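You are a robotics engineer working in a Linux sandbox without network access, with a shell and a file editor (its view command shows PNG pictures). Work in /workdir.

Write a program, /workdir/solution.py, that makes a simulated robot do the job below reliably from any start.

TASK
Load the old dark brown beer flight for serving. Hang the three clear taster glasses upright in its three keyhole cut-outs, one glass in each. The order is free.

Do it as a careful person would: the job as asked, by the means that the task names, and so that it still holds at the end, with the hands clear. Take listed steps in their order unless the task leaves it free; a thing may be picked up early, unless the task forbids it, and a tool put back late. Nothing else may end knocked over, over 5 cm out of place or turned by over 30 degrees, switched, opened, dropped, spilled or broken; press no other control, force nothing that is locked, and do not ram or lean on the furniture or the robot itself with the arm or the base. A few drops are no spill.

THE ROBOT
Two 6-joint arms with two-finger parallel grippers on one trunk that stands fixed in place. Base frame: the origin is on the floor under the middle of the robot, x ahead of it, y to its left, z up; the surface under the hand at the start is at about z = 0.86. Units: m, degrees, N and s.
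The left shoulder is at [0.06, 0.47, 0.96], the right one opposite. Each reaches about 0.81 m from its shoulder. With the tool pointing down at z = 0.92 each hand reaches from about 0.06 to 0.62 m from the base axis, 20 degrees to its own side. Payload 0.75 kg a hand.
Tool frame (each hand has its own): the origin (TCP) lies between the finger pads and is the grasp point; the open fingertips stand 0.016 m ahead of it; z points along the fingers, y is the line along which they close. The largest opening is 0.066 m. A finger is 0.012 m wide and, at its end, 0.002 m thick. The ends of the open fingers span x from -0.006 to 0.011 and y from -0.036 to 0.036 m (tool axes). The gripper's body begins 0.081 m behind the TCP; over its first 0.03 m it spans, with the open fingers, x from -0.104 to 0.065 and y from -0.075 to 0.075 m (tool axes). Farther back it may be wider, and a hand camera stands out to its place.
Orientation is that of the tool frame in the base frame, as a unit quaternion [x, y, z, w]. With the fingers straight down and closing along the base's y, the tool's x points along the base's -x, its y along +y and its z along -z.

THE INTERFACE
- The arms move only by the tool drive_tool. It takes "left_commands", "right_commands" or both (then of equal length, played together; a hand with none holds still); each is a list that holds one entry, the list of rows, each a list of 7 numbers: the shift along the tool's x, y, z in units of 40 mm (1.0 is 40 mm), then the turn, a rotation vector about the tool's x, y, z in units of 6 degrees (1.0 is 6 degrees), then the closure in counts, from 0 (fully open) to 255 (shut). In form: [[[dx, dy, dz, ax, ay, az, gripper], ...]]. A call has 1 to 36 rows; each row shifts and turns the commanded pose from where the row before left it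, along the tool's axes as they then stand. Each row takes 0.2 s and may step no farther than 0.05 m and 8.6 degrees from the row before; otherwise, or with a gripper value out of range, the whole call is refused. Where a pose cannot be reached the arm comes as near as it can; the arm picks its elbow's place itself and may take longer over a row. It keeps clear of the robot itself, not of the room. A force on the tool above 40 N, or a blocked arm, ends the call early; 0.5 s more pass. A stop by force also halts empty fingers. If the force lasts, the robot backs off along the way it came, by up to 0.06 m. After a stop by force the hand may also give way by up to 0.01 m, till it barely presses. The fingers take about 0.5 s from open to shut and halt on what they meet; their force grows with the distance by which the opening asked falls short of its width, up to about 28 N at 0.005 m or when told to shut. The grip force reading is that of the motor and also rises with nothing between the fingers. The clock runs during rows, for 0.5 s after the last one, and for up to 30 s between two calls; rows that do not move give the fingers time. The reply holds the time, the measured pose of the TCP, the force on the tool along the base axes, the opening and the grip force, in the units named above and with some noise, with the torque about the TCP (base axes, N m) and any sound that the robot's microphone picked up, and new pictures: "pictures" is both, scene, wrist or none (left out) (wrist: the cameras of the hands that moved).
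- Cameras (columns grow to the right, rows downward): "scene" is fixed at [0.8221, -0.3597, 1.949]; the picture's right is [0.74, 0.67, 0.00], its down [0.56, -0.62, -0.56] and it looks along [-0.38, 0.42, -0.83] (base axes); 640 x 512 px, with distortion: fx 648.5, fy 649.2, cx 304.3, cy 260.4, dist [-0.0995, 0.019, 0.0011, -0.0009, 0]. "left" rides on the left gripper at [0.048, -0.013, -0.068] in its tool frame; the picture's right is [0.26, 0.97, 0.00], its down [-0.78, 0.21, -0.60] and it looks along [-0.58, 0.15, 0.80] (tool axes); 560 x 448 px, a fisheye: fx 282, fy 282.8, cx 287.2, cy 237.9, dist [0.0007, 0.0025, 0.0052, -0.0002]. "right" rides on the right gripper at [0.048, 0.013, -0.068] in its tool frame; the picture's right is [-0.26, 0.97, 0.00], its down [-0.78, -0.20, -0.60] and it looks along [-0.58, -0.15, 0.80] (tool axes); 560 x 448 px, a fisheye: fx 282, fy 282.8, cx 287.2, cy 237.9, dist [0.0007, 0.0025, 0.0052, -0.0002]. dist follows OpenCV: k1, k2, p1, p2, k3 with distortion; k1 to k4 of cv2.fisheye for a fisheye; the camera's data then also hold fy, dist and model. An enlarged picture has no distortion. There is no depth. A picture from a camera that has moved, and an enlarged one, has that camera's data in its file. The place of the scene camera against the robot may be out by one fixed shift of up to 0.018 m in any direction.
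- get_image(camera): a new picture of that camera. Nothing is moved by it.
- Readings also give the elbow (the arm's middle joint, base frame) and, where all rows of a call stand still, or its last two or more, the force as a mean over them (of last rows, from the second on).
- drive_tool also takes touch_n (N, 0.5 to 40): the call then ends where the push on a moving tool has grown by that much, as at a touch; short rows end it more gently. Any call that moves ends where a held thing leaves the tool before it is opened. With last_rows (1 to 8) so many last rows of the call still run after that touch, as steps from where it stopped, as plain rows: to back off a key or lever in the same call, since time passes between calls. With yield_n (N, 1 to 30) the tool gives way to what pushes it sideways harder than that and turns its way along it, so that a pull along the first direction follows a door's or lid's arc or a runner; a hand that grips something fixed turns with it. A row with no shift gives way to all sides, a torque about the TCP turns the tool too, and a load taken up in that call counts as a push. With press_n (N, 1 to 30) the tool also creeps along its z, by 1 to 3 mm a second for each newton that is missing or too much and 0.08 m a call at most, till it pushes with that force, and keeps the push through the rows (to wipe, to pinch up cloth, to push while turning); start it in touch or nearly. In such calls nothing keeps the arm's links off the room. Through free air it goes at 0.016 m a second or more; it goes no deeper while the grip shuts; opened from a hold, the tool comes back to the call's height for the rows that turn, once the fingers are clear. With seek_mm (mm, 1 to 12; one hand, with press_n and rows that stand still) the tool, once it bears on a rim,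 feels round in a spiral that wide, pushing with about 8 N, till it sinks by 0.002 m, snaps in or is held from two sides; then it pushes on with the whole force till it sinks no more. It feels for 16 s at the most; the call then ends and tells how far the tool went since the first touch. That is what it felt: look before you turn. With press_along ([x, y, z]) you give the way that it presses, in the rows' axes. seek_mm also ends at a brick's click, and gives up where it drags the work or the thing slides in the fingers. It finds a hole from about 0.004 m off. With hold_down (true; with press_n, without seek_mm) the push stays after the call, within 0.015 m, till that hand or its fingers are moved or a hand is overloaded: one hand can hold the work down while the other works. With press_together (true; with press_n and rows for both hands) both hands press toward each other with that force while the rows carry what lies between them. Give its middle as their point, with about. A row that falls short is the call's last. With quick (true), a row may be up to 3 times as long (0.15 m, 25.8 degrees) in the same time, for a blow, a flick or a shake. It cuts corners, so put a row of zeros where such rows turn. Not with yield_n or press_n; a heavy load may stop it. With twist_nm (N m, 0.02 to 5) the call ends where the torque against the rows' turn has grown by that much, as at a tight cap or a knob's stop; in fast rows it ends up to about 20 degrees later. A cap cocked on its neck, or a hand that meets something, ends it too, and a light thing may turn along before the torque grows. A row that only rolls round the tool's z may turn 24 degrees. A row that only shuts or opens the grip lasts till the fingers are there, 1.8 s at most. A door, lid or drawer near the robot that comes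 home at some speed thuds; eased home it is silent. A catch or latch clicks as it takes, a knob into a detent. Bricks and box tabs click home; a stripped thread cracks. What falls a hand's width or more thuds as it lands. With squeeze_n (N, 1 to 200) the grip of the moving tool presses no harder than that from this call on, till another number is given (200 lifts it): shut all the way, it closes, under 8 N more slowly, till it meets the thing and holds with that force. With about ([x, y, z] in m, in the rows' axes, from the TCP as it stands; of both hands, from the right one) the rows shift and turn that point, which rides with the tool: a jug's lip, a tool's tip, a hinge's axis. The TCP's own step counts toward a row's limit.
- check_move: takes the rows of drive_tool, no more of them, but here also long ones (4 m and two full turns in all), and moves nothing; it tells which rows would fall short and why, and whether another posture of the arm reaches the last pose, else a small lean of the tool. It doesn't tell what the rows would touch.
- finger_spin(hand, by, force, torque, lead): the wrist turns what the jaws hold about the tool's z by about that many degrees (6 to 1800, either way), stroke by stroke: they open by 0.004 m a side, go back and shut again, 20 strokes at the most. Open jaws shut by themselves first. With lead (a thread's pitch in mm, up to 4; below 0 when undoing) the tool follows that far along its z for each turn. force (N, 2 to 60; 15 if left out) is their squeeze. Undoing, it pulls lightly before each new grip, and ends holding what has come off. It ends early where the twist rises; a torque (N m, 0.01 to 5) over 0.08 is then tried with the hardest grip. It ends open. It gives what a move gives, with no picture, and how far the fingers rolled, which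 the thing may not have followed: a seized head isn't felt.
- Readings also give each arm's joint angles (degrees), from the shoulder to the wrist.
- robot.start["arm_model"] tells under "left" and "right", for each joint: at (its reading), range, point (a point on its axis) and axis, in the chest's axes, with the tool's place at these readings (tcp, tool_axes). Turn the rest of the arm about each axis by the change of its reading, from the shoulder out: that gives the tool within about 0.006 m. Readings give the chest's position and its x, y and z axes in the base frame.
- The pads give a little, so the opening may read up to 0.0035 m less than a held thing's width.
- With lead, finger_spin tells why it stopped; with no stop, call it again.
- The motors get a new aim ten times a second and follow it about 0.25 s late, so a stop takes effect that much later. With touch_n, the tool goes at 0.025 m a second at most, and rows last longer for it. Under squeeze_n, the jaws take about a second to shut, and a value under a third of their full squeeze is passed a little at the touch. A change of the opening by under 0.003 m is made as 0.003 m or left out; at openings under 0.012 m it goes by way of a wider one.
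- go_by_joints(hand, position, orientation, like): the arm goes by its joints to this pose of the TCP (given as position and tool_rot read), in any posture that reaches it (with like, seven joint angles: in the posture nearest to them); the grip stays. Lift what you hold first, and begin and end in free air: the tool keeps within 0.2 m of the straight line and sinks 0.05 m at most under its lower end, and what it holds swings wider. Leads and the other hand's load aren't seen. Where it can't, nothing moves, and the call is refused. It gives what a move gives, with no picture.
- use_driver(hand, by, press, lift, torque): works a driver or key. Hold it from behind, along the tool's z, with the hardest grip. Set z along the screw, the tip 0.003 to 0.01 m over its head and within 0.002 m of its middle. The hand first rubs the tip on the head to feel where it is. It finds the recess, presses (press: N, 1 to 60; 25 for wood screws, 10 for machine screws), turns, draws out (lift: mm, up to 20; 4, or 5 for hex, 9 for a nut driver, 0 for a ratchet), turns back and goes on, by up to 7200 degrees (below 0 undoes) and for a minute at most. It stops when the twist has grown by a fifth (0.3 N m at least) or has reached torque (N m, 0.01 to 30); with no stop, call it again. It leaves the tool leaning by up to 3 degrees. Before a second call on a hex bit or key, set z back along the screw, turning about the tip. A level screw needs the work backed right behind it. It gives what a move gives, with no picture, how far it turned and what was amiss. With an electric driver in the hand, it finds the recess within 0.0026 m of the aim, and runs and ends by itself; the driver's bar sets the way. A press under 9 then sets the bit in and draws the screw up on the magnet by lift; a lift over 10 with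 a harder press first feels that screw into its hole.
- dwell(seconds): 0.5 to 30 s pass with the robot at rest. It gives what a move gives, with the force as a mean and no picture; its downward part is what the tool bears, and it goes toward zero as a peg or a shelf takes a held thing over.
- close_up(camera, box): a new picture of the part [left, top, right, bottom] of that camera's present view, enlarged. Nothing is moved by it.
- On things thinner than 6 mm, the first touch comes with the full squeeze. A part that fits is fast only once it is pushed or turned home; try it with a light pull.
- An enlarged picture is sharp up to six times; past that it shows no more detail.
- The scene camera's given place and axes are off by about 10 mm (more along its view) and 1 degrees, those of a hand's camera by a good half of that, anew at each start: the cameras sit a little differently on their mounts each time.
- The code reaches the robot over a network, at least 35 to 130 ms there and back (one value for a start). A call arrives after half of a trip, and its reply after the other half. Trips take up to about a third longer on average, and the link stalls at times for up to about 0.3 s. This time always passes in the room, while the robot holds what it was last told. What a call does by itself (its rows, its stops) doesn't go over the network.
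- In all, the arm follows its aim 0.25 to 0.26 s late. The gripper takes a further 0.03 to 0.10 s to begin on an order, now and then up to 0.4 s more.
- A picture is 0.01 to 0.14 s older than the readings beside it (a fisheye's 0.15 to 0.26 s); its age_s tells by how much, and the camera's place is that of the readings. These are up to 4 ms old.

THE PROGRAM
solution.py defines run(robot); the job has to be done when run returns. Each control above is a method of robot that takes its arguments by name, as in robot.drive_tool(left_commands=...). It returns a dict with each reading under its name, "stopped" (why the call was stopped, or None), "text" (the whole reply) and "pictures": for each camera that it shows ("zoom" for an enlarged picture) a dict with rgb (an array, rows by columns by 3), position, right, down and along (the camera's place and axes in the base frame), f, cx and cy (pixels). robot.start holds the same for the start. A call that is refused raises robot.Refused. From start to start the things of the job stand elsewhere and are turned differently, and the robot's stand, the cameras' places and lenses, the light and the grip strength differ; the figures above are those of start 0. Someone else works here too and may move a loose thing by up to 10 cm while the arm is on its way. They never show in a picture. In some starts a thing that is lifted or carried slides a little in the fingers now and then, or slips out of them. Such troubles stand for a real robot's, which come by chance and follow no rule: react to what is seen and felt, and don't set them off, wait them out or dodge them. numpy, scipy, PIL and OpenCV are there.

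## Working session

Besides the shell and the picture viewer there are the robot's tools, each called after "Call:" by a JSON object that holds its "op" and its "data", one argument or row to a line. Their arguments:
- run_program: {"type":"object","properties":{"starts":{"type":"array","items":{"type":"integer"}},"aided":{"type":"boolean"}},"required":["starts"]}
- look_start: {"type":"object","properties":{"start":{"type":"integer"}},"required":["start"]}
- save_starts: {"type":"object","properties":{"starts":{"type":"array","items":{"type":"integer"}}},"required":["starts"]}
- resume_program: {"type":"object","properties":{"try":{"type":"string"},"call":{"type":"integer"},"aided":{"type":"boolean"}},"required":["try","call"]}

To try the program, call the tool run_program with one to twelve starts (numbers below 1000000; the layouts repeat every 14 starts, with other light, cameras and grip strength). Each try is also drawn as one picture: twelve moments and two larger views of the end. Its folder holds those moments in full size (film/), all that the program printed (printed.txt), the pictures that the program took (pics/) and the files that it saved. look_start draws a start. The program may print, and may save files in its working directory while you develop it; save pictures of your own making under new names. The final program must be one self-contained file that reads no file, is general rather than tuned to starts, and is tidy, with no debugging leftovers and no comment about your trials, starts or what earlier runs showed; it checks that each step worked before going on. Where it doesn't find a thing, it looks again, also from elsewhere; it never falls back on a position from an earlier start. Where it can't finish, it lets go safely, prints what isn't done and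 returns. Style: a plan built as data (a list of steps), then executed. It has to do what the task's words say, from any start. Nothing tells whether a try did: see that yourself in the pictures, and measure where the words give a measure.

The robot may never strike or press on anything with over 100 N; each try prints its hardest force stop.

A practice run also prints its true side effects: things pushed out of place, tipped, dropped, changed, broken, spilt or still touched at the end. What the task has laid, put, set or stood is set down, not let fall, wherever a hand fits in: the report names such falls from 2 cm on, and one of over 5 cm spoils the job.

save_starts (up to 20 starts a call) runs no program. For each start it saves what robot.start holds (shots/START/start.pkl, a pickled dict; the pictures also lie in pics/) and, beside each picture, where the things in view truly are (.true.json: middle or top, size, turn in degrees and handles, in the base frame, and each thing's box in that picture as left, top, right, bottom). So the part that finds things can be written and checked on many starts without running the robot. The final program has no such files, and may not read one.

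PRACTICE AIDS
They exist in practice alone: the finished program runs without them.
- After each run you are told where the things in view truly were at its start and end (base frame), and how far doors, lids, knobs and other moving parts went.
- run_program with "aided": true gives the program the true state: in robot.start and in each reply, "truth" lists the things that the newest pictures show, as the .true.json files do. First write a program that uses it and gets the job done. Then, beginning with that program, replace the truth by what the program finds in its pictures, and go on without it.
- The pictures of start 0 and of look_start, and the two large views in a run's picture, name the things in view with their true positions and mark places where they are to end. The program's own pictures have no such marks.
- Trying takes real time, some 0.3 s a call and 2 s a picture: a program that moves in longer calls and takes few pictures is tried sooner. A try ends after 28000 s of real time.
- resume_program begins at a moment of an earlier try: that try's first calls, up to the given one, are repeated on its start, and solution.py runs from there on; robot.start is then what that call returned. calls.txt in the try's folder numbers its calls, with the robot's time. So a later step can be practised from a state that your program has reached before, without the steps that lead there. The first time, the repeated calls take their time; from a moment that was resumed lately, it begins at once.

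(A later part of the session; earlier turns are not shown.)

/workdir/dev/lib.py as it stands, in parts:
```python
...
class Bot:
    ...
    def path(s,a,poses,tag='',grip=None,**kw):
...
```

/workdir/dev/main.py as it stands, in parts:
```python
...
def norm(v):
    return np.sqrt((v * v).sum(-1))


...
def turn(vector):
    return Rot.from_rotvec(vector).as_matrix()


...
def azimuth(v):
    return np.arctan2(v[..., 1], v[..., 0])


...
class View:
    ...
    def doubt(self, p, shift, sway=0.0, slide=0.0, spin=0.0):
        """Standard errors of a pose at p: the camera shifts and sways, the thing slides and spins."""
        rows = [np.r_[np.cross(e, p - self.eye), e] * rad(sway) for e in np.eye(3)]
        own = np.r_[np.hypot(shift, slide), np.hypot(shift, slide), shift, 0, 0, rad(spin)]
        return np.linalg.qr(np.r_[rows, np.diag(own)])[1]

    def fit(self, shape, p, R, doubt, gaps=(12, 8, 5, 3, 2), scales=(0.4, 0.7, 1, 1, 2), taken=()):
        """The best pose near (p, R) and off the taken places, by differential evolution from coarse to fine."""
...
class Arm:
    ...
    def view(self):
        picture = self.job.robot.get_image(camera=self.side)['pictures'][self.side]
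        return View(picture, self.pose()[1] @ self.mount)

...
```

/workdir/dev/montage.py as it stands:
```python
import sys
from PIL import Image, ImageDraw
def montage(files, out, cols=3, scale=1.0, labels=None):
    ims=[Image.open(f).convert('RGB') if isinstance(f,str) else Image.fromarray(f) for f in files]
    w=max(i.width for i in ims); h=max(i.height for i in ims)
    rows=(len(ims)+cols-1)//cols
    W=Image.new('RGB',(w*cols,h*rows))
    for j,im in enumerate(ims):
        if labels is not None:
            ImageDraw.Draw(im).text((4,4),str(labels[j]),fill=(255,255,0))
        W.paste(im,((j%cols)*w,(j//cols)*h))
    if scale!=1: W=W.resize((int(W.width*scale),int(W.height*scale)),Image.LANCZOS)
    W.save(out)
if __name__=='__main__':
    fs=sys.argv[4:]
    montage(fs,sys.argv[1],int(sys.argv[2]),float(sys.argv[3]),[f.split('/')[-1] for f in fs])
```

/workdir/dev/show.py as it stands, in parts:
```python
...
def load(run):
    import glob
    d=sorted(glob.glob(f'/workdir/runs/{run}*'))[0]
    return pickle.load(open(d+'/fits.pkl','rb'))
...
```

View /tmp/m2.png

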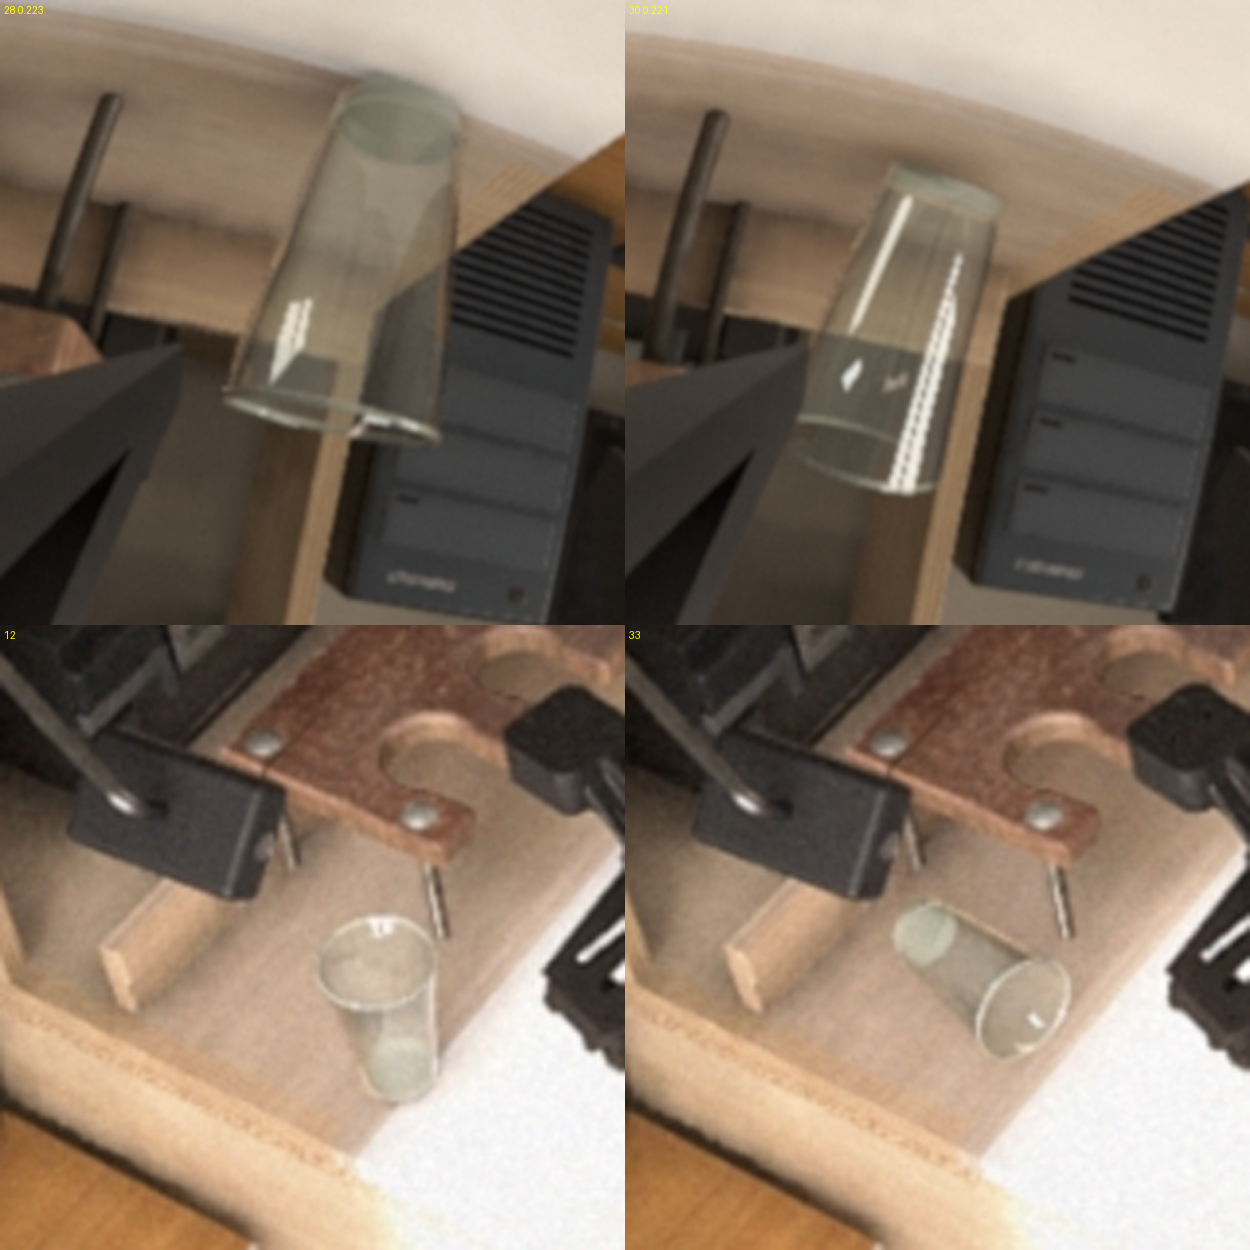

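```bash
cd /workdir; cat > dev/moves.py <<'E'
import pickle,glob,sys,numpy as np
np.set_printoptions(precision=3,suppress=True)
for d in sorted(glob.glob('runs/'+(sys.argv[1] if len(sys.argv)>1 else '')+'*/fits.pkl')):
    F=pickle.load(open(d,'rb')); known=[]; out=[]
    for f in F:
        s=f['state']; hands=[np.array(s[k+'_position']) for k in('left','right')]; held=any(s[k+'_width']<0.064 for k in('left','right'))
        for t in f['truth']:
            if t['name']!='taster glass': continue
            c=np.array(t['centre'])
            if c[2]>0.92 or held and min(np.linalg.norm(h-c) for h in hands)<0.07: continue
            if all(np.linalg.norm(c-k)>0.012 for k in known):
                if len(known)>=3: out.append(f"   #{f['n']} t={s['time']} {f['up']}/{f['who']} new {c} tilt {t['tilt']} hand dist {min(np.linalg.norm(h-c) for h in hands):.3f} nearest old {min(known,key=lambda k:np.linalg.norm(c-k))}")
                known.append(c)
    print(d); print('\n'.join(out))
E
python dev/moves.py
python - <<'E'
import pickle
s=pickle.load(open('/workdir/shots/0/start.pkl','rb'))
print(s['arm_model']['left'])
E
```

```text
runs/009_start0/fits.pkl
   #82 t=128.2 fetch/see_glass new [0.382 0.34  0.914] tilt 4 hand dist 0.047 nearest old [0.443 0.336 0.913]
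runs/010_start0/fits.pkl

runs/010_start1/fits.pkl
   #19 t=30.2 fetch/see_glass new [0.376 0.249 0.913] tilt 0 hand dist 0.127 nearest old [0.35  0.194 0.913]
   #64 t=88.8 let_go/see_glass new [0.388 0.247 0.913] tilt 0 hand dist 0.042 nearest old [0.376 0.249 0.913]
   #111 t=156.8 let_go/see_glass new [0.337 0.131 0.913] tilt 1 hand dist 0.041 nearest old [0.35  0.194 0.913]
   #156 t=219.2 let_go/see_glass new [ 0.395 -0.135  0.913] tilt 0 hand dist 0.046 nearest old [ 0.406 -0.144  0.913]
   #289 t=406.3 let_go/see_glass new [0.406 0.357 0.913] tilt 0 hand dist 0.047 nearest old [0.388 0.247 0.913]
   #371 t=518.2 let_go/see_glass new [0.36  0.236 0.913] tilt 0 hand dist 0.045 nearest old [0.376 0.249 0.913]
runs/010_start2/fits.pkl

runs/010_start3/fits.pkl

runs/011_start0/fits.pkl

runs/011_start1/fits.pkl

runs/011_start11/fits.pkl
   #30 t=38.3 take/see_glass new [0.623 0.356 0.892] tilt 84 hand dist 0.201 nearest old [0.536 0.385 0.913]
   #33 t=46.5 survey/find_flight new [0.597 0.351 0.887] tilt 83 hand dist 0.353 nearest old [0.623 0.356 0.892]
runs/011_start3/fits.pkl
   #22 t=32.6 take/see_glass new [0.381 0.302 0.913] tilt 0 hand dist 0.101 nearest old [0.447 0.275 0.913]
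runs/011_start4/fits.pkl
   #74 t=106.6 let_go/see_load new [0.419 0.13  0.913] tilt 0 hand dist 0.036 nearest old [0.482 0.034 0.913]
runs/011_start5/fits.pkl

{'at': [39.04, 1.48, 0.0, 82.23, -0.02, 97.0, 38.96], 'range': [[-175.0, 175.0], [-104.0, 70.0], [0.0, 0.0], [2.0, 178.0], [-175.0, 175.0], [-105.0, 126.0], [-175.0, 175.0]], 'point': [[0.06, 0.47, -0.048], [0.06, 0.47, 0.0], [0.06, 0.47, 0.0], [0.1122, 0.4276, 0.2984], [0.2666, 0.3024, 0.3203], [0.3438, 0.2398, 0.3312], [0.3429, 0.2406, 0.2265]], 'axis': [[0.0, 0.0, -1.0], [0.6299, 0.7767, 0.0], [0.0, 0.0, 0.0], [0.6299, 0.7767, 0.0], [-0.772, 0.6261, -0.1096], [0.6299, 0.7767, 0.0004], [0.0093, -0.008, 0.9999]], 'slides': [False, False, False, False, False, False, False], 'tcp': [0.342, 0.2414, 0.1315], 'tool_axes': [[-1.0, 0.0006, 0.0085], [0.0007, 1.0, 0.008], [-0.0085, 0.008, -0.9999]]}
```

```bash
cd /workdir; cat > dev/c1.py <<'E'
import pickle,glob,sys,numpy as np
sys.path.insert(0,'dev')
import main as M
from show import view
np.set_printoptions(precision=1,suppress=True,linewidth=200)
for d in sorted(glob.glob('runs/*/fits.pkl')):
    F=pickle.load(open(d,'rb'))
    sc=[f for f in F if f['who'] in('find_flight','<listcomp>') and f['up'] in('calibrate','find_flight')]
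    if not sc: continue
    sc=max([f for f in sc if f['n']==sc[0]['n']],key=lambda f:f['fit'][0])
    T=[t for f in F for t in f['truth'] if t['name']=='old beer flight'][0]
    Rt=M.turn(np.radians(T['yaw']+90)*M.UP); pt=np.r_[T['centre'][:2],0.969]-Rt@[0.031,0,0]
    R0=M.turn(M.azimuth(sc['fit'][2][:,0])*M.UP)
    print(d,'scene E',(sc['fit'][1]-pt)*1000,'yaw err',np.degrees(M.azimuth(sc['fit'][2][:,0]))-T['yaw']-90)
    for f in F:
        if f['shape']=='Flight' and f['who']=='calibrate':
            v=view(f)
            for sway in (3,):
                g=v.fit(M.FLIGHT,f['p'],R0,v.doubt(f['p'],0.008,sway,0.02,1))
                err=g.R@R0.T; p=v.eye+err.T@(g.p-v.eye)
                print(f"   old {f['fit'][0]:.2f} E",(f['fit'][1]-pt)*1000,f'new {g.score:.2f} E',(g.p-pt)*1000,'rot',M.Rot.from_matrix(err).as_rotvec(degrees=True),'derot E',(p-pt)*1000)
E
python dev/c1.py
```

```text
runs/009_start0/fits.pkl scene E [24.8 13.3  5.5] yaw err -0.5636549959703672
   old 0.72 E [ 0.2  9.5 -3.8] new 0.72 E [ 0.   9.4 -3.8] rot [1.7 0.2 0.8] derot E [ 0.5 -1.8 -2. ]
   old 0.41 E [-1.6 -4.3 13.1] new 0.41 E [-1.4 -4.6 12.9] rot [-0.9 -1.8  0.6] derot E [-5.1 -5.3  4.7]
runs/010_start0/fits.pkl scene E [24.8 13.2  5.7] yaw err -0.5622233176832765
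   old 0.71 E [ 0.7 10.  -3.9] new 0.71 E [ 0.8 10.  -3.8] rot [1.7 0.1 0.8] derot E [ 0.8 -1.  -2.9]
   old 0.41 E [-3.2 -4.6 13.9] new 0.41 E [-3.4 -4.8 13.6] rot [-0.9 -1.7  0.8] derot E [-6.  -6.9  6. ]
runs/010_start1/fits.pkl scene E [ 0.5  8.6 -2.7] yaw err -0.2794669170533268
   old 0.51 E [10.2 20.3 -1.7] new 0.51 E [12.8 21.3 -3.7] rot [ 0.3 -0.8  0.8] derot E [10.8 15.3 -8.6]
   old 0.29 E [ -4.4 -11.   -3. ] new 0.29 E [ -3.9 -10.8  -3.2] rot [ 0.7  0.9 -0.5] derot E [ -3.3 -10.1  -1.3]
runs/010_start2/fits.pkl scene E [ 10.3   6.7 -11.4] yaw err -0.5753581493184896
   old 0.69 E [-4.  -7.5  2.2] new 0.69 E [-3.9 -7.5  2.3] rot [-1.6 -0.3  0.9] derot E [-6.  -7.  -1.4]
   old 0.43 E [-0.4  8.1 13.5] new 0.43 E [ 1.   8.5 12.1] rot [ 0.1 -4.2  2.6] derot E [ -5.8  -6.9 -12.3]
runs/010_start3/fits.pkl scene E [29.3 -0.2 -0.5] yaw err 1.0625927007256166
   old 0.70 E [-7.6  6.  -8.5] new 0.70 E [-7.4  6.  -8.5] rot [-1.3  1.4  1. ] derot E [-2.8  4.3  0.2]
   old 0.42 E [15.4  1.1  2.2] new 0.39 E [13.5  0.8  3.7] rot [ 2.3  0.7 -1.8] derot E [ 8.7  5.5 -0.6]
runs/011_start0/fits.pkl scene E [24.8 13.2  5.7] yaw err -0.5622233176832765
   old 0.72 E [ 0.5 10.  -3.6] new 0.72 E [ 0.2  9.9 -3.6] rot [1.7 0.1 0.8] derot E [ 0.3 -1.  -2.5]
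   old 0.41 E [ 0.7 -4.9 13.6] new 0.41 E [ 2.9 -3.9 12.2] rot [-0.4 -1.7  0.3] derot E [-1.4 -4.7  2.8]
runs/011_start1/fits.pkl scene E [ 0.4  8.8 -2.8] yaw err -0.17440579609082363
   old 0.50 E [10.4 22.4 -1. ] new 0.53 E [ 9.3 22.1 -1.4] rot [ 0.4 -0.5  0.8] derot E [ 8.2 16.  -4.9]
   old 0.30 E [ -2.1 -10.9  -3.6] new 0.30 E [ -2.3 -11.   -3.3] rot [ 0.9  0.9 -0.5] derot E [ -1.8 -10.9  -2.3]
runs/011_start11/fits.pkl scene E [ -1.7 -18.1   3.4] yaw err -0.398517992640933
   old 0.52 E [ 5.3 28.2  8.2] new 0.52 E [ 2.4 28.   9.6] rot [ 2.1 -0.9  2.6] derot E [1.6 3.3 1.9]
   old 0.36 E [-21.3  46.2  17.6] new 0.38 E [-20.6  46.8  17.1] rot [ 1.7 -4.2  4.4] derot E [-12.2  13.6 -18.4]
runs/011_start3/fits.pkl scene E [29.3 -0.2 -0.5] yaw err 1.0625927007256166
   old 0.70 E [-7.3  6.1 -8.6] new 0.70 E [-7.2  6.2 -8.6] rot [-1.4  1.3  1. ] derot E [-3.   4.2 -0.5]
   old 0.43 E [8.6 0.3 5.4] new 0.42 E [9.1 0.8 5. ] rot [ 1.9 -0.1 -2.2] derot E [ 0.2  8.6 -3.4]
runs/011_start4/fits.pkl scene E [-16.1 -12.2   6.8] yaw err -0.3595172256173811
   old 0.66 E [-23.2 -31.3 -22.5] new 0.66 E [-23.5 -31.  -22.1] rot [-2.3  3.5 -3.8] derot E [-4.8  5.2 -0.4]
   old 0.48 E [-11.1   7.7 -11.6] new 0.48 E [-16.6   6.8  -9.7] rot [0.7 1.8 0.5] derot E [-8.6  0.3  1.6]
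runs/011_start5/fits.pkl scene E [ 7.9 12.8  2.8] yaw err 1.4865767237570253
   old 0.71 E [-2.2  1.8  0.2] new 0.71 E [-1.7  1.9  0.1] rot [ 0.4 -0.3 -1.4] derot E [-2.6  9.5 -2. ]
   old 0.35 E [-16.7  10.5  -9.8] new 0.33 E [-17.5   9.1  -6.3] rot [0.8 2.3 0.7] derot E [-6.8  2.1  5.9]
```

```bash
cd /workdir; grep -n "find_glasses\|Looking\|PLAN" runs/011_start4/printed.txt | head -30 | cut -c1-220; python - <<'E'
import pickle,numpy as np,sys,cv2
sys.path.insert(0,'dev')
from montage import montage
ims=[];lab=[]
for r in ('011_start4','011_start5','011_start3','011_start1'):
    F=pickle.load(open(f'runs/{r}/fits.pkl','rb'))
    f=[f for f in F if f['up']=='survey' and f['shape']=='Flight' or f['who']=='<listcomp>' and f['n']>10][0]
    ims.append(f['picture']['rgb']); lab.append(r+' '+str(f['n']))
montage(ims,'/tmp/m2.png',2,1.3,lab)
E
```

```text
10:  #16 t=22.7 survey/find_glasses Glass s=0.74 d=[-2.7 -0.9  1.5] tilt=[-0.3 -0.7] E=[-21.  -16.6   1. ] true=[0.673, -0.205, 0.913] 0
11:  #17 t=22.7 survey/find_glasses Glass s=0.71 d=[-0.2 -3.5  5.5] tilt=[ 0.3 -0.1] E=[-22.  -17.7   5. ] true=[0.482, 0.034, 0.913] 0
12:  #26 t=31.8 survey/find_glasses Glass s=0.49 d=[-23.6  17.1 -19. ] tilt=[ 0.6 -0.3] E=[-15.  -42.2 -19.5] true=[0.482, 0.034, 0.913] 0
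13:  #29 t=41.8 survey/find_glasses Glass s=0.52 d=[ 12.3 -10.2 -12. ] tilt=[ 0.2 -0.1] E=[-41.5   0.7 -12.5] true=[0.424, -0.151, 0.913] 0
14:PLAN 2.2s [630.  31. 969.] shift [-1.1  0.3 -6.8] mounts [array([ 1.1,  6.9, -3.3]), array([ 6.2, -2.2, -1.8])]
47:Looking again, because the flight is not where it was.
62:  #89 t=126.5 survey/find_glasses Glass s=0.73 d=[-4.  -1.8  2.4] tilt=[-0.2 -0.7] E=[-22.2 -17.4   1.9] true=[0.673, -0.205, 0.913] 0
63:  #90 t=126.5 survey/find_glasses Glass s=0.82 d=[ 1.8 -0.3  2.8] tilt=[ 0.  -0.4] E=[-20.2 -10.7   2.3] true=[0.417, 0.13, 0.913] 0
64:  #102 t=145.9 survey/find_glasses Glass s=0.51 d=[ 12.8 -10.7 -12.4] tilt=[0.1 0.1] E=[-41.1   0.4 -12.9] true=[0.424, -0.151, 0.913] 0
65:PLAN 2.8s [630.  32. 969.] shift [-1.1  0.3 -6.8] mounts [array([ 1.1,  6.9, -3.3]), array([ 6.2, -2.2, -1.8])]
96:Looking again, because the flight is not where it was.
111:  #157 t=224.8 survey/find_glasses Glass s=0.83 d=[ 1.6 -0.7  1.7] tilt=[-0.1 -0.4] E=[-19.5  -9.1   1.2] true=[0.416, 0.128, 0.913] 0
112:  #158 t=224.8 survey/find_glasses Glass s=0.69 d=[-2.7 -1.1  1.9] tilt=[-0.3 -0.7] E=[-21.  -16.8   1.4] true=[0.673, -0.205, 0.913] 0
113:  #164 t=224.8 survey/find_glasses Glass s=0.69 d=[-13.4 -46.5 -11.9] tilt=[-0.   0.1] E=[-14.4  10.6 -12.4] true=[0.416, 0.128, 0.913] 0
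114:  #170 t=243.8 survey/find_glasses Glass s=0.47 d=[ 10.8  -8.4 -13.6] tilt=[0.2 0. ] E=[-38.   -2.4 -14.1] true=[0.424, -0.151, 0.913] 0
115:PLAN 2.5s [633.  33. 969.] shift [-1.1  0.3 -6.8] mounts [array([ 1.1,  6.9, -3.3]), array([ 6.2, -2.2, -1.8])]
148:Looking again, because the flight is not where it was.
163:  #229 t=324.9 survey/find_glasses Glass s=0.83 d=[-1.8  0.4  0.9] tilt=[ 0.1 -0.5] E=[-18.7  -8.1   0.4] true=[0.417, 0.133, 0.913] 0
164:  #230 t=324.9 survey/find_glasses Glass s=0.71 d=[-2.6 -1.1  1.6] tilt=[-0.4 -0.7] E=[-20.9 -16.7   1.1] true=[0.673, -0.205, 0.913] 0
165:  #236 t=324.9 survey/find_glasses Glass s=0.75 d=[ -8.3 -45.6  -9.1] tilt=[0.2 0.1] E=[-15.1   6.4  -9.6] true=[0.417, 0.133, 0.913] 0
166:  #242 t=343.8 survey/find_glasses Glass s=0.51 d=[  8.7  -6.5 -16.8] tilt=[0.2 0.2] E=[-35.1  -5.3 -17.3] true=[0.424, -0.151, 0.913] 0
167:PLAN 1.9s [631.  32. 969.] shift [-1.1  0.3 -6.8] mounts [array([ 1.1,  6.9, -3.3]), array([ 6.2, -2.2, -1.8])]
202:Looking again, because the flight is not where it was.
217:  #306 t=431.7 survey/find_glasses Glass s=0.83 d=[-1.8 -2.9  1.1] tilt=[ 0.1 -0.4] E=[-18.7  -8.3   0.6] true=[0.417, 0.13, 0.913] 0
218:  #307 t=431.7 survey/find_glasses Glass s=0.71 d=[-4.6 -2.2  3.1] tilt=[-0.2 -0.7] E=[-22.7 -17.9   2.6] true=[0.673, -0.205, 0.913] 0
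219:  #309 t=431.7 survey/find_glasses Glass s=0.70 d=[-13.  -48.2  -9.4] tilt=[0.2 0.1] E=[-14.8   6.9  -9.9] true=[0.417, 0.13, 0.913] 0
220:  #319 t=450.7 survey/find_glasses Glass s=0.52 d=[  9.7 -10.  -15.2] tilt=[0.2 0.1] E=[-39.2   1.1 -15.7] true=[0.424, -0.151, 0.913] 0
221:PLAN 1.8s [631.  34. 969.] shift [-1.1  0.3 -6.8] mounts [array([ 1.1,  6.9, -3.3]), array([ 6.2, -2.2, -1.8])]
276:  #380 t=534.7 survey/find_glasses Glass s=0.71 d=[-3.6 -1.5  2.2] tilt=[-0.2 -0.7] E=[-21.8 -17.1   1.7] true=[0.673, -0.205, 0.913] 0
277:  #393 t=553.5 survey/find_glasses Glass s=0.51 d=[-6.3 -0.   1.6] tilt=[ 0.1 -0.1] E=[ 23.8 -34.1 -48.9] true=[0.65, 0.049, 0.963] 1
```

View /tmp/m2.png

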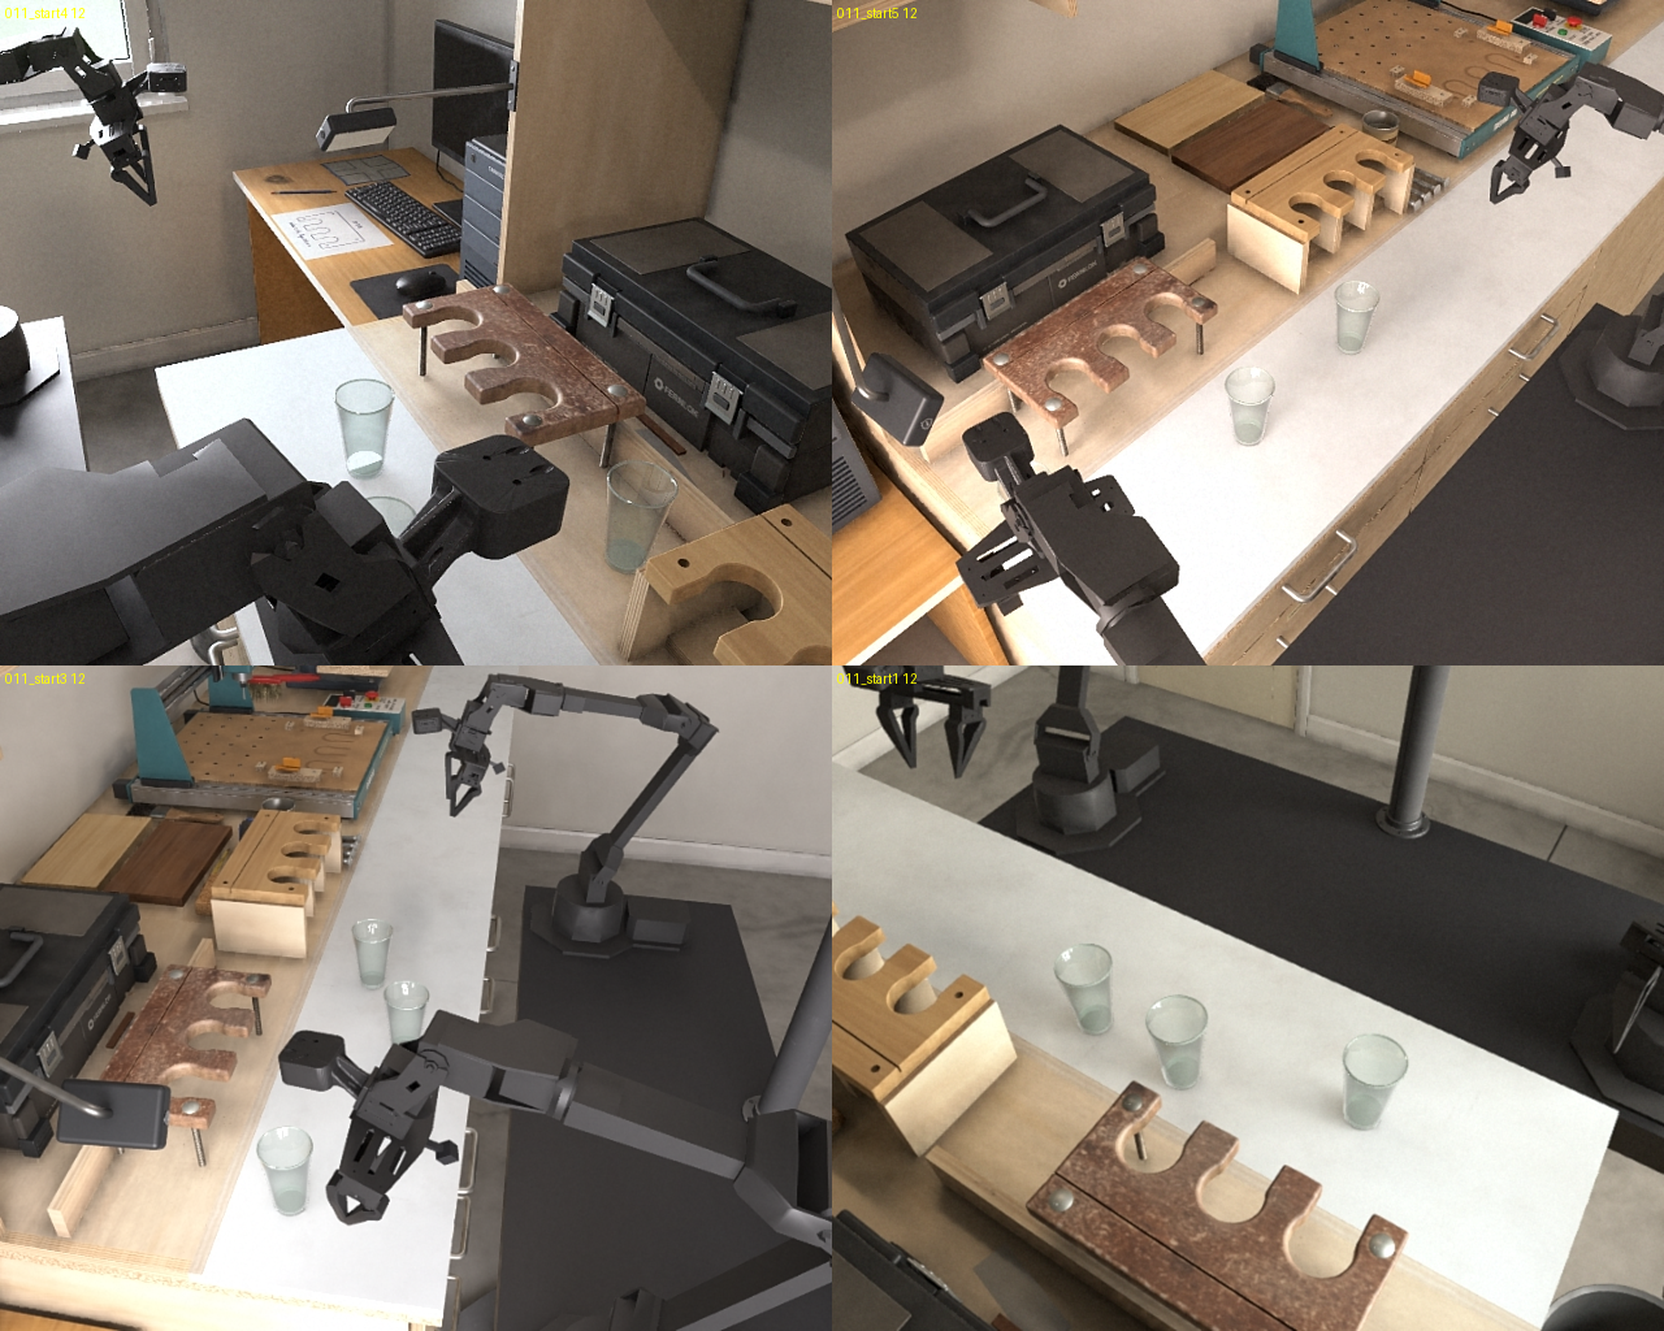

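```bash
cd /workdir; python - <<'E'
import pickle,numpy as np,json
np.set_printoptions(precision=2,suppress=True,linewidth=200)
for n in sorted(range(54),key=lambda n:(n%14,n)):
    s=pickle.load(open(f'shots/{n}/start.pkl','rb')); p=s['pictures']['scene']
    T=json.load(open(f'shots/{n}/pics/000_scene.true.json'))['things']
    print(n,n%14,np.array(p['position']),np.array(p['along']),round(p['f']),'L',np.array(s['left_position']),'R',np.array(s['right_position']),[t['centre'][:2] for t in T if t['name']=='taster glass'] if n<14 else '')
E
```

```text
0 0 [ 0.82 -0.36  1.95] [-0.38  0.42 -0.83] 648 L [0.34 0.24 1.09] R [ 0.28 -0.08  1.09] [[0.443, 0.336], [0.394, 0.067], [0.457, -0.13]]
14 0 [0.22 0.73 1.42] [ 0.26 -0.81 -0.52] 600 L [0.31 0.17 1.09] R [ 0.28 -0.08  1.09] 
28 0 [ 0.91 -0.    1.58] [-0.66  0.14 -0.74] 619 L [0.34 0.25 1.09] R [ 0.28 -0.08  1.09] 
42 0 [0.85 0.09 1.64] [-0.59  0.03 -0.8 ] 615 L [0.31 0.18 1.12] R [ 0.28 -0.08  1.09] 
1 1 [0.81 0.32 1.59] [-0.54 -0.34 -0.77] 581 L [0.31 0.16 1.09] R [ 0.28 -0.09  1.11] [[0.35, 0.194], [0.414, -0.008], [0.406, -0.144]]
15 1 [ 0.34 -0.61  1.46] [ 0.01  0.85 -0.53] 614 L [0.34 0.25 1.09] R [ 0.28 -0.06  1.09] 
29 1 [0.8  0.33 1.59] [-0.54 -0.35 -0.77] 581 L [0.34 0.25 1.09] R [ 0.29 -0.05  1.09] 
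43 1 [ 0.78 -0.29  1.58] [-0.5   0.49 -0.71] 643 L [0.34 0.24 1.09] R [ 0.29 -0.05  1.09] 
2 2 [0.81 0.26 1.59] [-0.61 -0.28 -0.74] 572 L [0.31 0.16 1.09] R [ 0.28 -0.07  1.09] [[0.418, 0.3], [0.284, 0.005], [0.403, -0.218]]
16 2 [ 0.71 -0.2   1.67] [-0.43  0.32 -0.84] 595 L [0.31 0.18 1.09] R [ 0.27 -0.11  1.09] 
30 2 [ 0.8  -0.01  1.65] [-0.6   0.08 -0.79] 578 L [0.27 0.11 1.09] R [ 0.28 -0.07  1.09] 
44 2 [ 0.77 -0.04  1.67] [-0.56  0.12 -0.82] 576 L [0.26 0.12 1.09] R [ 0.27 -0.11  1.09] 
3 3 [0.23 0.91 1.72] [ 0.13 -0.77 -0.62] 648 L [0.3  0.75 1.08] R [ 0.27 -0.1   1.09] [[0.447, 0.275], [0.346, -0.038], [0.424, -0.195]]
17 3 [0.73 0.3  1.67] [-0.45 -0.31 -0.84] 531 L [0.31 0.17 1.12] R [ 0.28 -0.06  1.09] 
31 3 [0.88 0.07 1.62] [-0.64 -0.04 -0.77] 580 L [0.3  0.19 1.09] R [ 0.27 -0.1   1.09] 
45 3 [ 0.48 -0.39  1.68] [-0.14  0.51 -0.85] 532 L [0.31 0.17 1.09] R [ 0.28 -0.08  1.09] 
4 4 [ 0.2  -0.65  1.48] [ 0.35  0.78 -0.52] 613 L [0.27 0.09 1.09] R [ 0.26 -0.12  1.12] [[0.482, 0.034], [0.424, -0.151], [0.673, -0.205]]
18 4 [ 0.94 -0.18  1.66] [-0.51  0.23 -0.83] 563 L [0.27 0.1  1.11] R [ 0.31 -0.16  1.09] 
32 4 [ 0.96 -0.1   1.65] [-0.55  0.13 -0.83] 615 L [0.27 0.1  1.09] R [ 0.27 -0.1   1.12] 
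46 4 [ 0.92 -0.05  1.68] [-0.56  0.04 -0.83] 560 L [0.27 0.1  1.09] R [ 0.31 -0.17  1.09] 
5 5 [-0.07  0.6   1.8 ] [ 0.49 -0.51 -0.71] 648 L [0.29 0.76 1.08] R [ 0.27 -0.1   1.09] [[0.508, 0.336], [0.415, 0.034], [0.416, -0.205]]
19 5 [0.79 0.34 1.65] [-0.5  -0.32 -0.81] 606 L [0.35 0.23 1.09] R [ 0.28 -0.08  1.09] 
33 5 [ 0.91 -0.07  1.6 ] [-0.63  0.2  -0.75] 602 L [0.28 0.21 1.14] R [ 0.28 -0.09  1.09] 
47 5 [ 0.78 -0.16  1.82] [-0.41  0.35 -0.85] 541 L [0.29 0.76 1.08] R [ 0.28 -0.07  1.09] 
6 6 [0.24 0.62 1.53] [ 0.2  -0.74 -0.64] 600 L [0.26 0.13 1.09] R [ 0.27 -0.11  1.12] [[0.353, 0.251], [0.405, -0.016], [0.425, -0.202]]
20 6 [ 0.91 -0.07  1.6 ] [-0.68  0.11 -0.73] 590 L [0.26 0.12 1.11] R [ 0.26 -0.12  1.09] 
34 6 [0.96 0.09 1.54] [-0.73 -0.09 -0.68] 647 L [0.27 0.11 1.09] R [ 0.28 -0.09  1.12] 
48 6 [0.69 0.32 1.7 ] [-0.41 -0.32 -0.86] 609 L [0.27 0.1  1.09] R [ 0.28 -0.07  1.11] 
7 7 [ 0.93 -0.    1.62] [-0.66  0.09 -0.75] 648 L [0.26 0.13 1.09] R [ 0.27 -0.1   1.09] [[0.44, 0.32], [0.405, -0.122], [0.526, -0.172]]
21 7 [-0.19  0.72  2.13] [ 0.42 -0.37 -0.82] 648 L [0.3  0.74 1.08] R [ 0.28 -0.08  1.09] 
35 7 [ 0.85 -0.02  1.69] [-0.56  0.13 -0.82] 619 L [0.26 0.12 1.12] R [ 0.28 -0.07  1.09] 
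49 7 [ 0.23 -0.42  1.65] [ 0.23  0.62 -0.75] 600 L [0.26 0.12 1.09] R [ 0.28 -0.07  1.09] 
8 8 [ 0.73 -0.22  1.67] [-0.41  0.41 -0.81] 637 L [0.29 0.2  1.12] R [ 0.28 -0.07  1.09] [[0.364, 0.184], [0.338, 0.076], [0.382, -0.083]]
22 8 [ 0.81 -0.07  1.66] [-0.53  0.24 -0.82] 583 L [0.31 0.17 1.09] R [ 0.29 -0.05  1.09] 
36 8 [ 0.26 -0.6   1.44] [ 0.12  0.86 -0.5 ] 648 L [0.31 0.18 1.09] R [ 0.28 -0.05  1.09] 
50 8 [ 0.9  -0.43  1.9 ] [-0.45  0.47 -0.76] 648 L [0.3  0.19 1.11] R [ 0.27 -0.09  1.09] 
9 9 [ 0.25 -0.56  1.87] [ 0.14  0.65 -0.75] 648 L [0.37 0.29 1.09] R [ 0.29 -0.01  1.09] [[0.421, 0.355], [0.393, 0.137], [0.484, -0.03]]
23 9 [0.92 0.01 1.56] [-0.68  0.19 -0.71] 648 L [0.39 0.33 1.09] R [ 0.29 -0.03  1.09] 
37 9 [ 0.71 -0.26  1.58] [-0.38  0.54 -0.75] 613 L [0.38 0.36 1.09] R [ 0.29 -0.04  1.09] 
51 9 [0.87 0.34 1.6 ] [-0.6  -0.25 -0.76] 602 L [0.28 0.22 1.15] R [ 0.29 -0.04  1.09] 
10 10 [0.8  0.06 1.65] [-0.56 -0.07 -0.83] 646 L [0.31 0.17 1.11] R [ 0.28 -0.09  1.09] [[0.353, 0.19], [0.42, -0.011], [0.491, -0.174]]
24 10 [ 0.8  -0.02  1.66] [-0.58  0.1  -0.81] 616 L [0.31 0.17 1.09] R [ 0.28 -0.06  1.09] 
38 10 [ 0.7  -0.32  1.63] [-0.36  0.47 -0.81] 531 L [0.35 0.24 1.09] R [ 0.27 -0.09  1.09] 
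52 10 [ 0.41 -0.63  1.44] [-0.06  0.84 -0.53] 616 L [0.35 0.23 1.09] R [ 0.28 -0.07  1.09] 
11 11 [-0.13  1.04  2.03] [ 0.31 -0.56 -0.77] 646 L [0.26 0.78 1.08] R [ 0.28 -0.06  1.12] [[0.536, 0.385], [0.354, 0.069], [0.588, -0.054]]
25 11 [ 0.87 -0.25  1.53] [-0.55  0.47 -0.69] 583 L [0.31 0.28 1.17] R [ 0.29 -0.03  1.09] 
39 11 [ 0.95 -0.08  1.56] [-0.61  0.31 -0.73] 611 L [0.39 0.35 1.09] R [ 0.29 -0.03  1.09] 
53 11 [ 0.84 -0.16  1.63] [-0.45  0.39 -0.8 ] 563 L [0.27 0.22 1.15] R [ 0.29 -0.05  1.09] 
12 12 [ 0.75 -0.22  1.61] [-0.47  0.37 -0.8 ] 648 L [0.31 0.17 1.09] R [ 0.29 -0.05  1.11] [[0.441, 0.289], [0.305, 0.064], [0.344, -0.17]]
26 12 [0.8  0.06 1.65] [-0.6   0.02 -0.8 ] 588 L [0.3  0.19 1.13] R [ 0.28 -0.08  1.09] 
40 12 [ 0.73 -0.21  1.64] [-0.46  0.37 -0.81] 620 L [0.26 0.13 1.13] R [ 0.28 -0.07  1.09] 
13 13 [0.89 0.22 1.59] [-0.62 -0.26 -0.74] 540 L [0.27 0.11 1.09] R [ 0.27 -0.11  1.09] [[0.325, 0.212], [0.333, -0.087], [0.505, -0.168]]
27 13 [0.28 0.65 1.5 ] [ 0.14 -0.78 -0.61] 602 L [0.26 0.13 1.13] R [ 0.27 -0.11  1.11] 
41 13 [0.93 0.24 1.52] [-0.69 -0.3  -0.66] 587 L [0.27 0.11 1.09] R [ 0.28 -0.08  1.09] 
```

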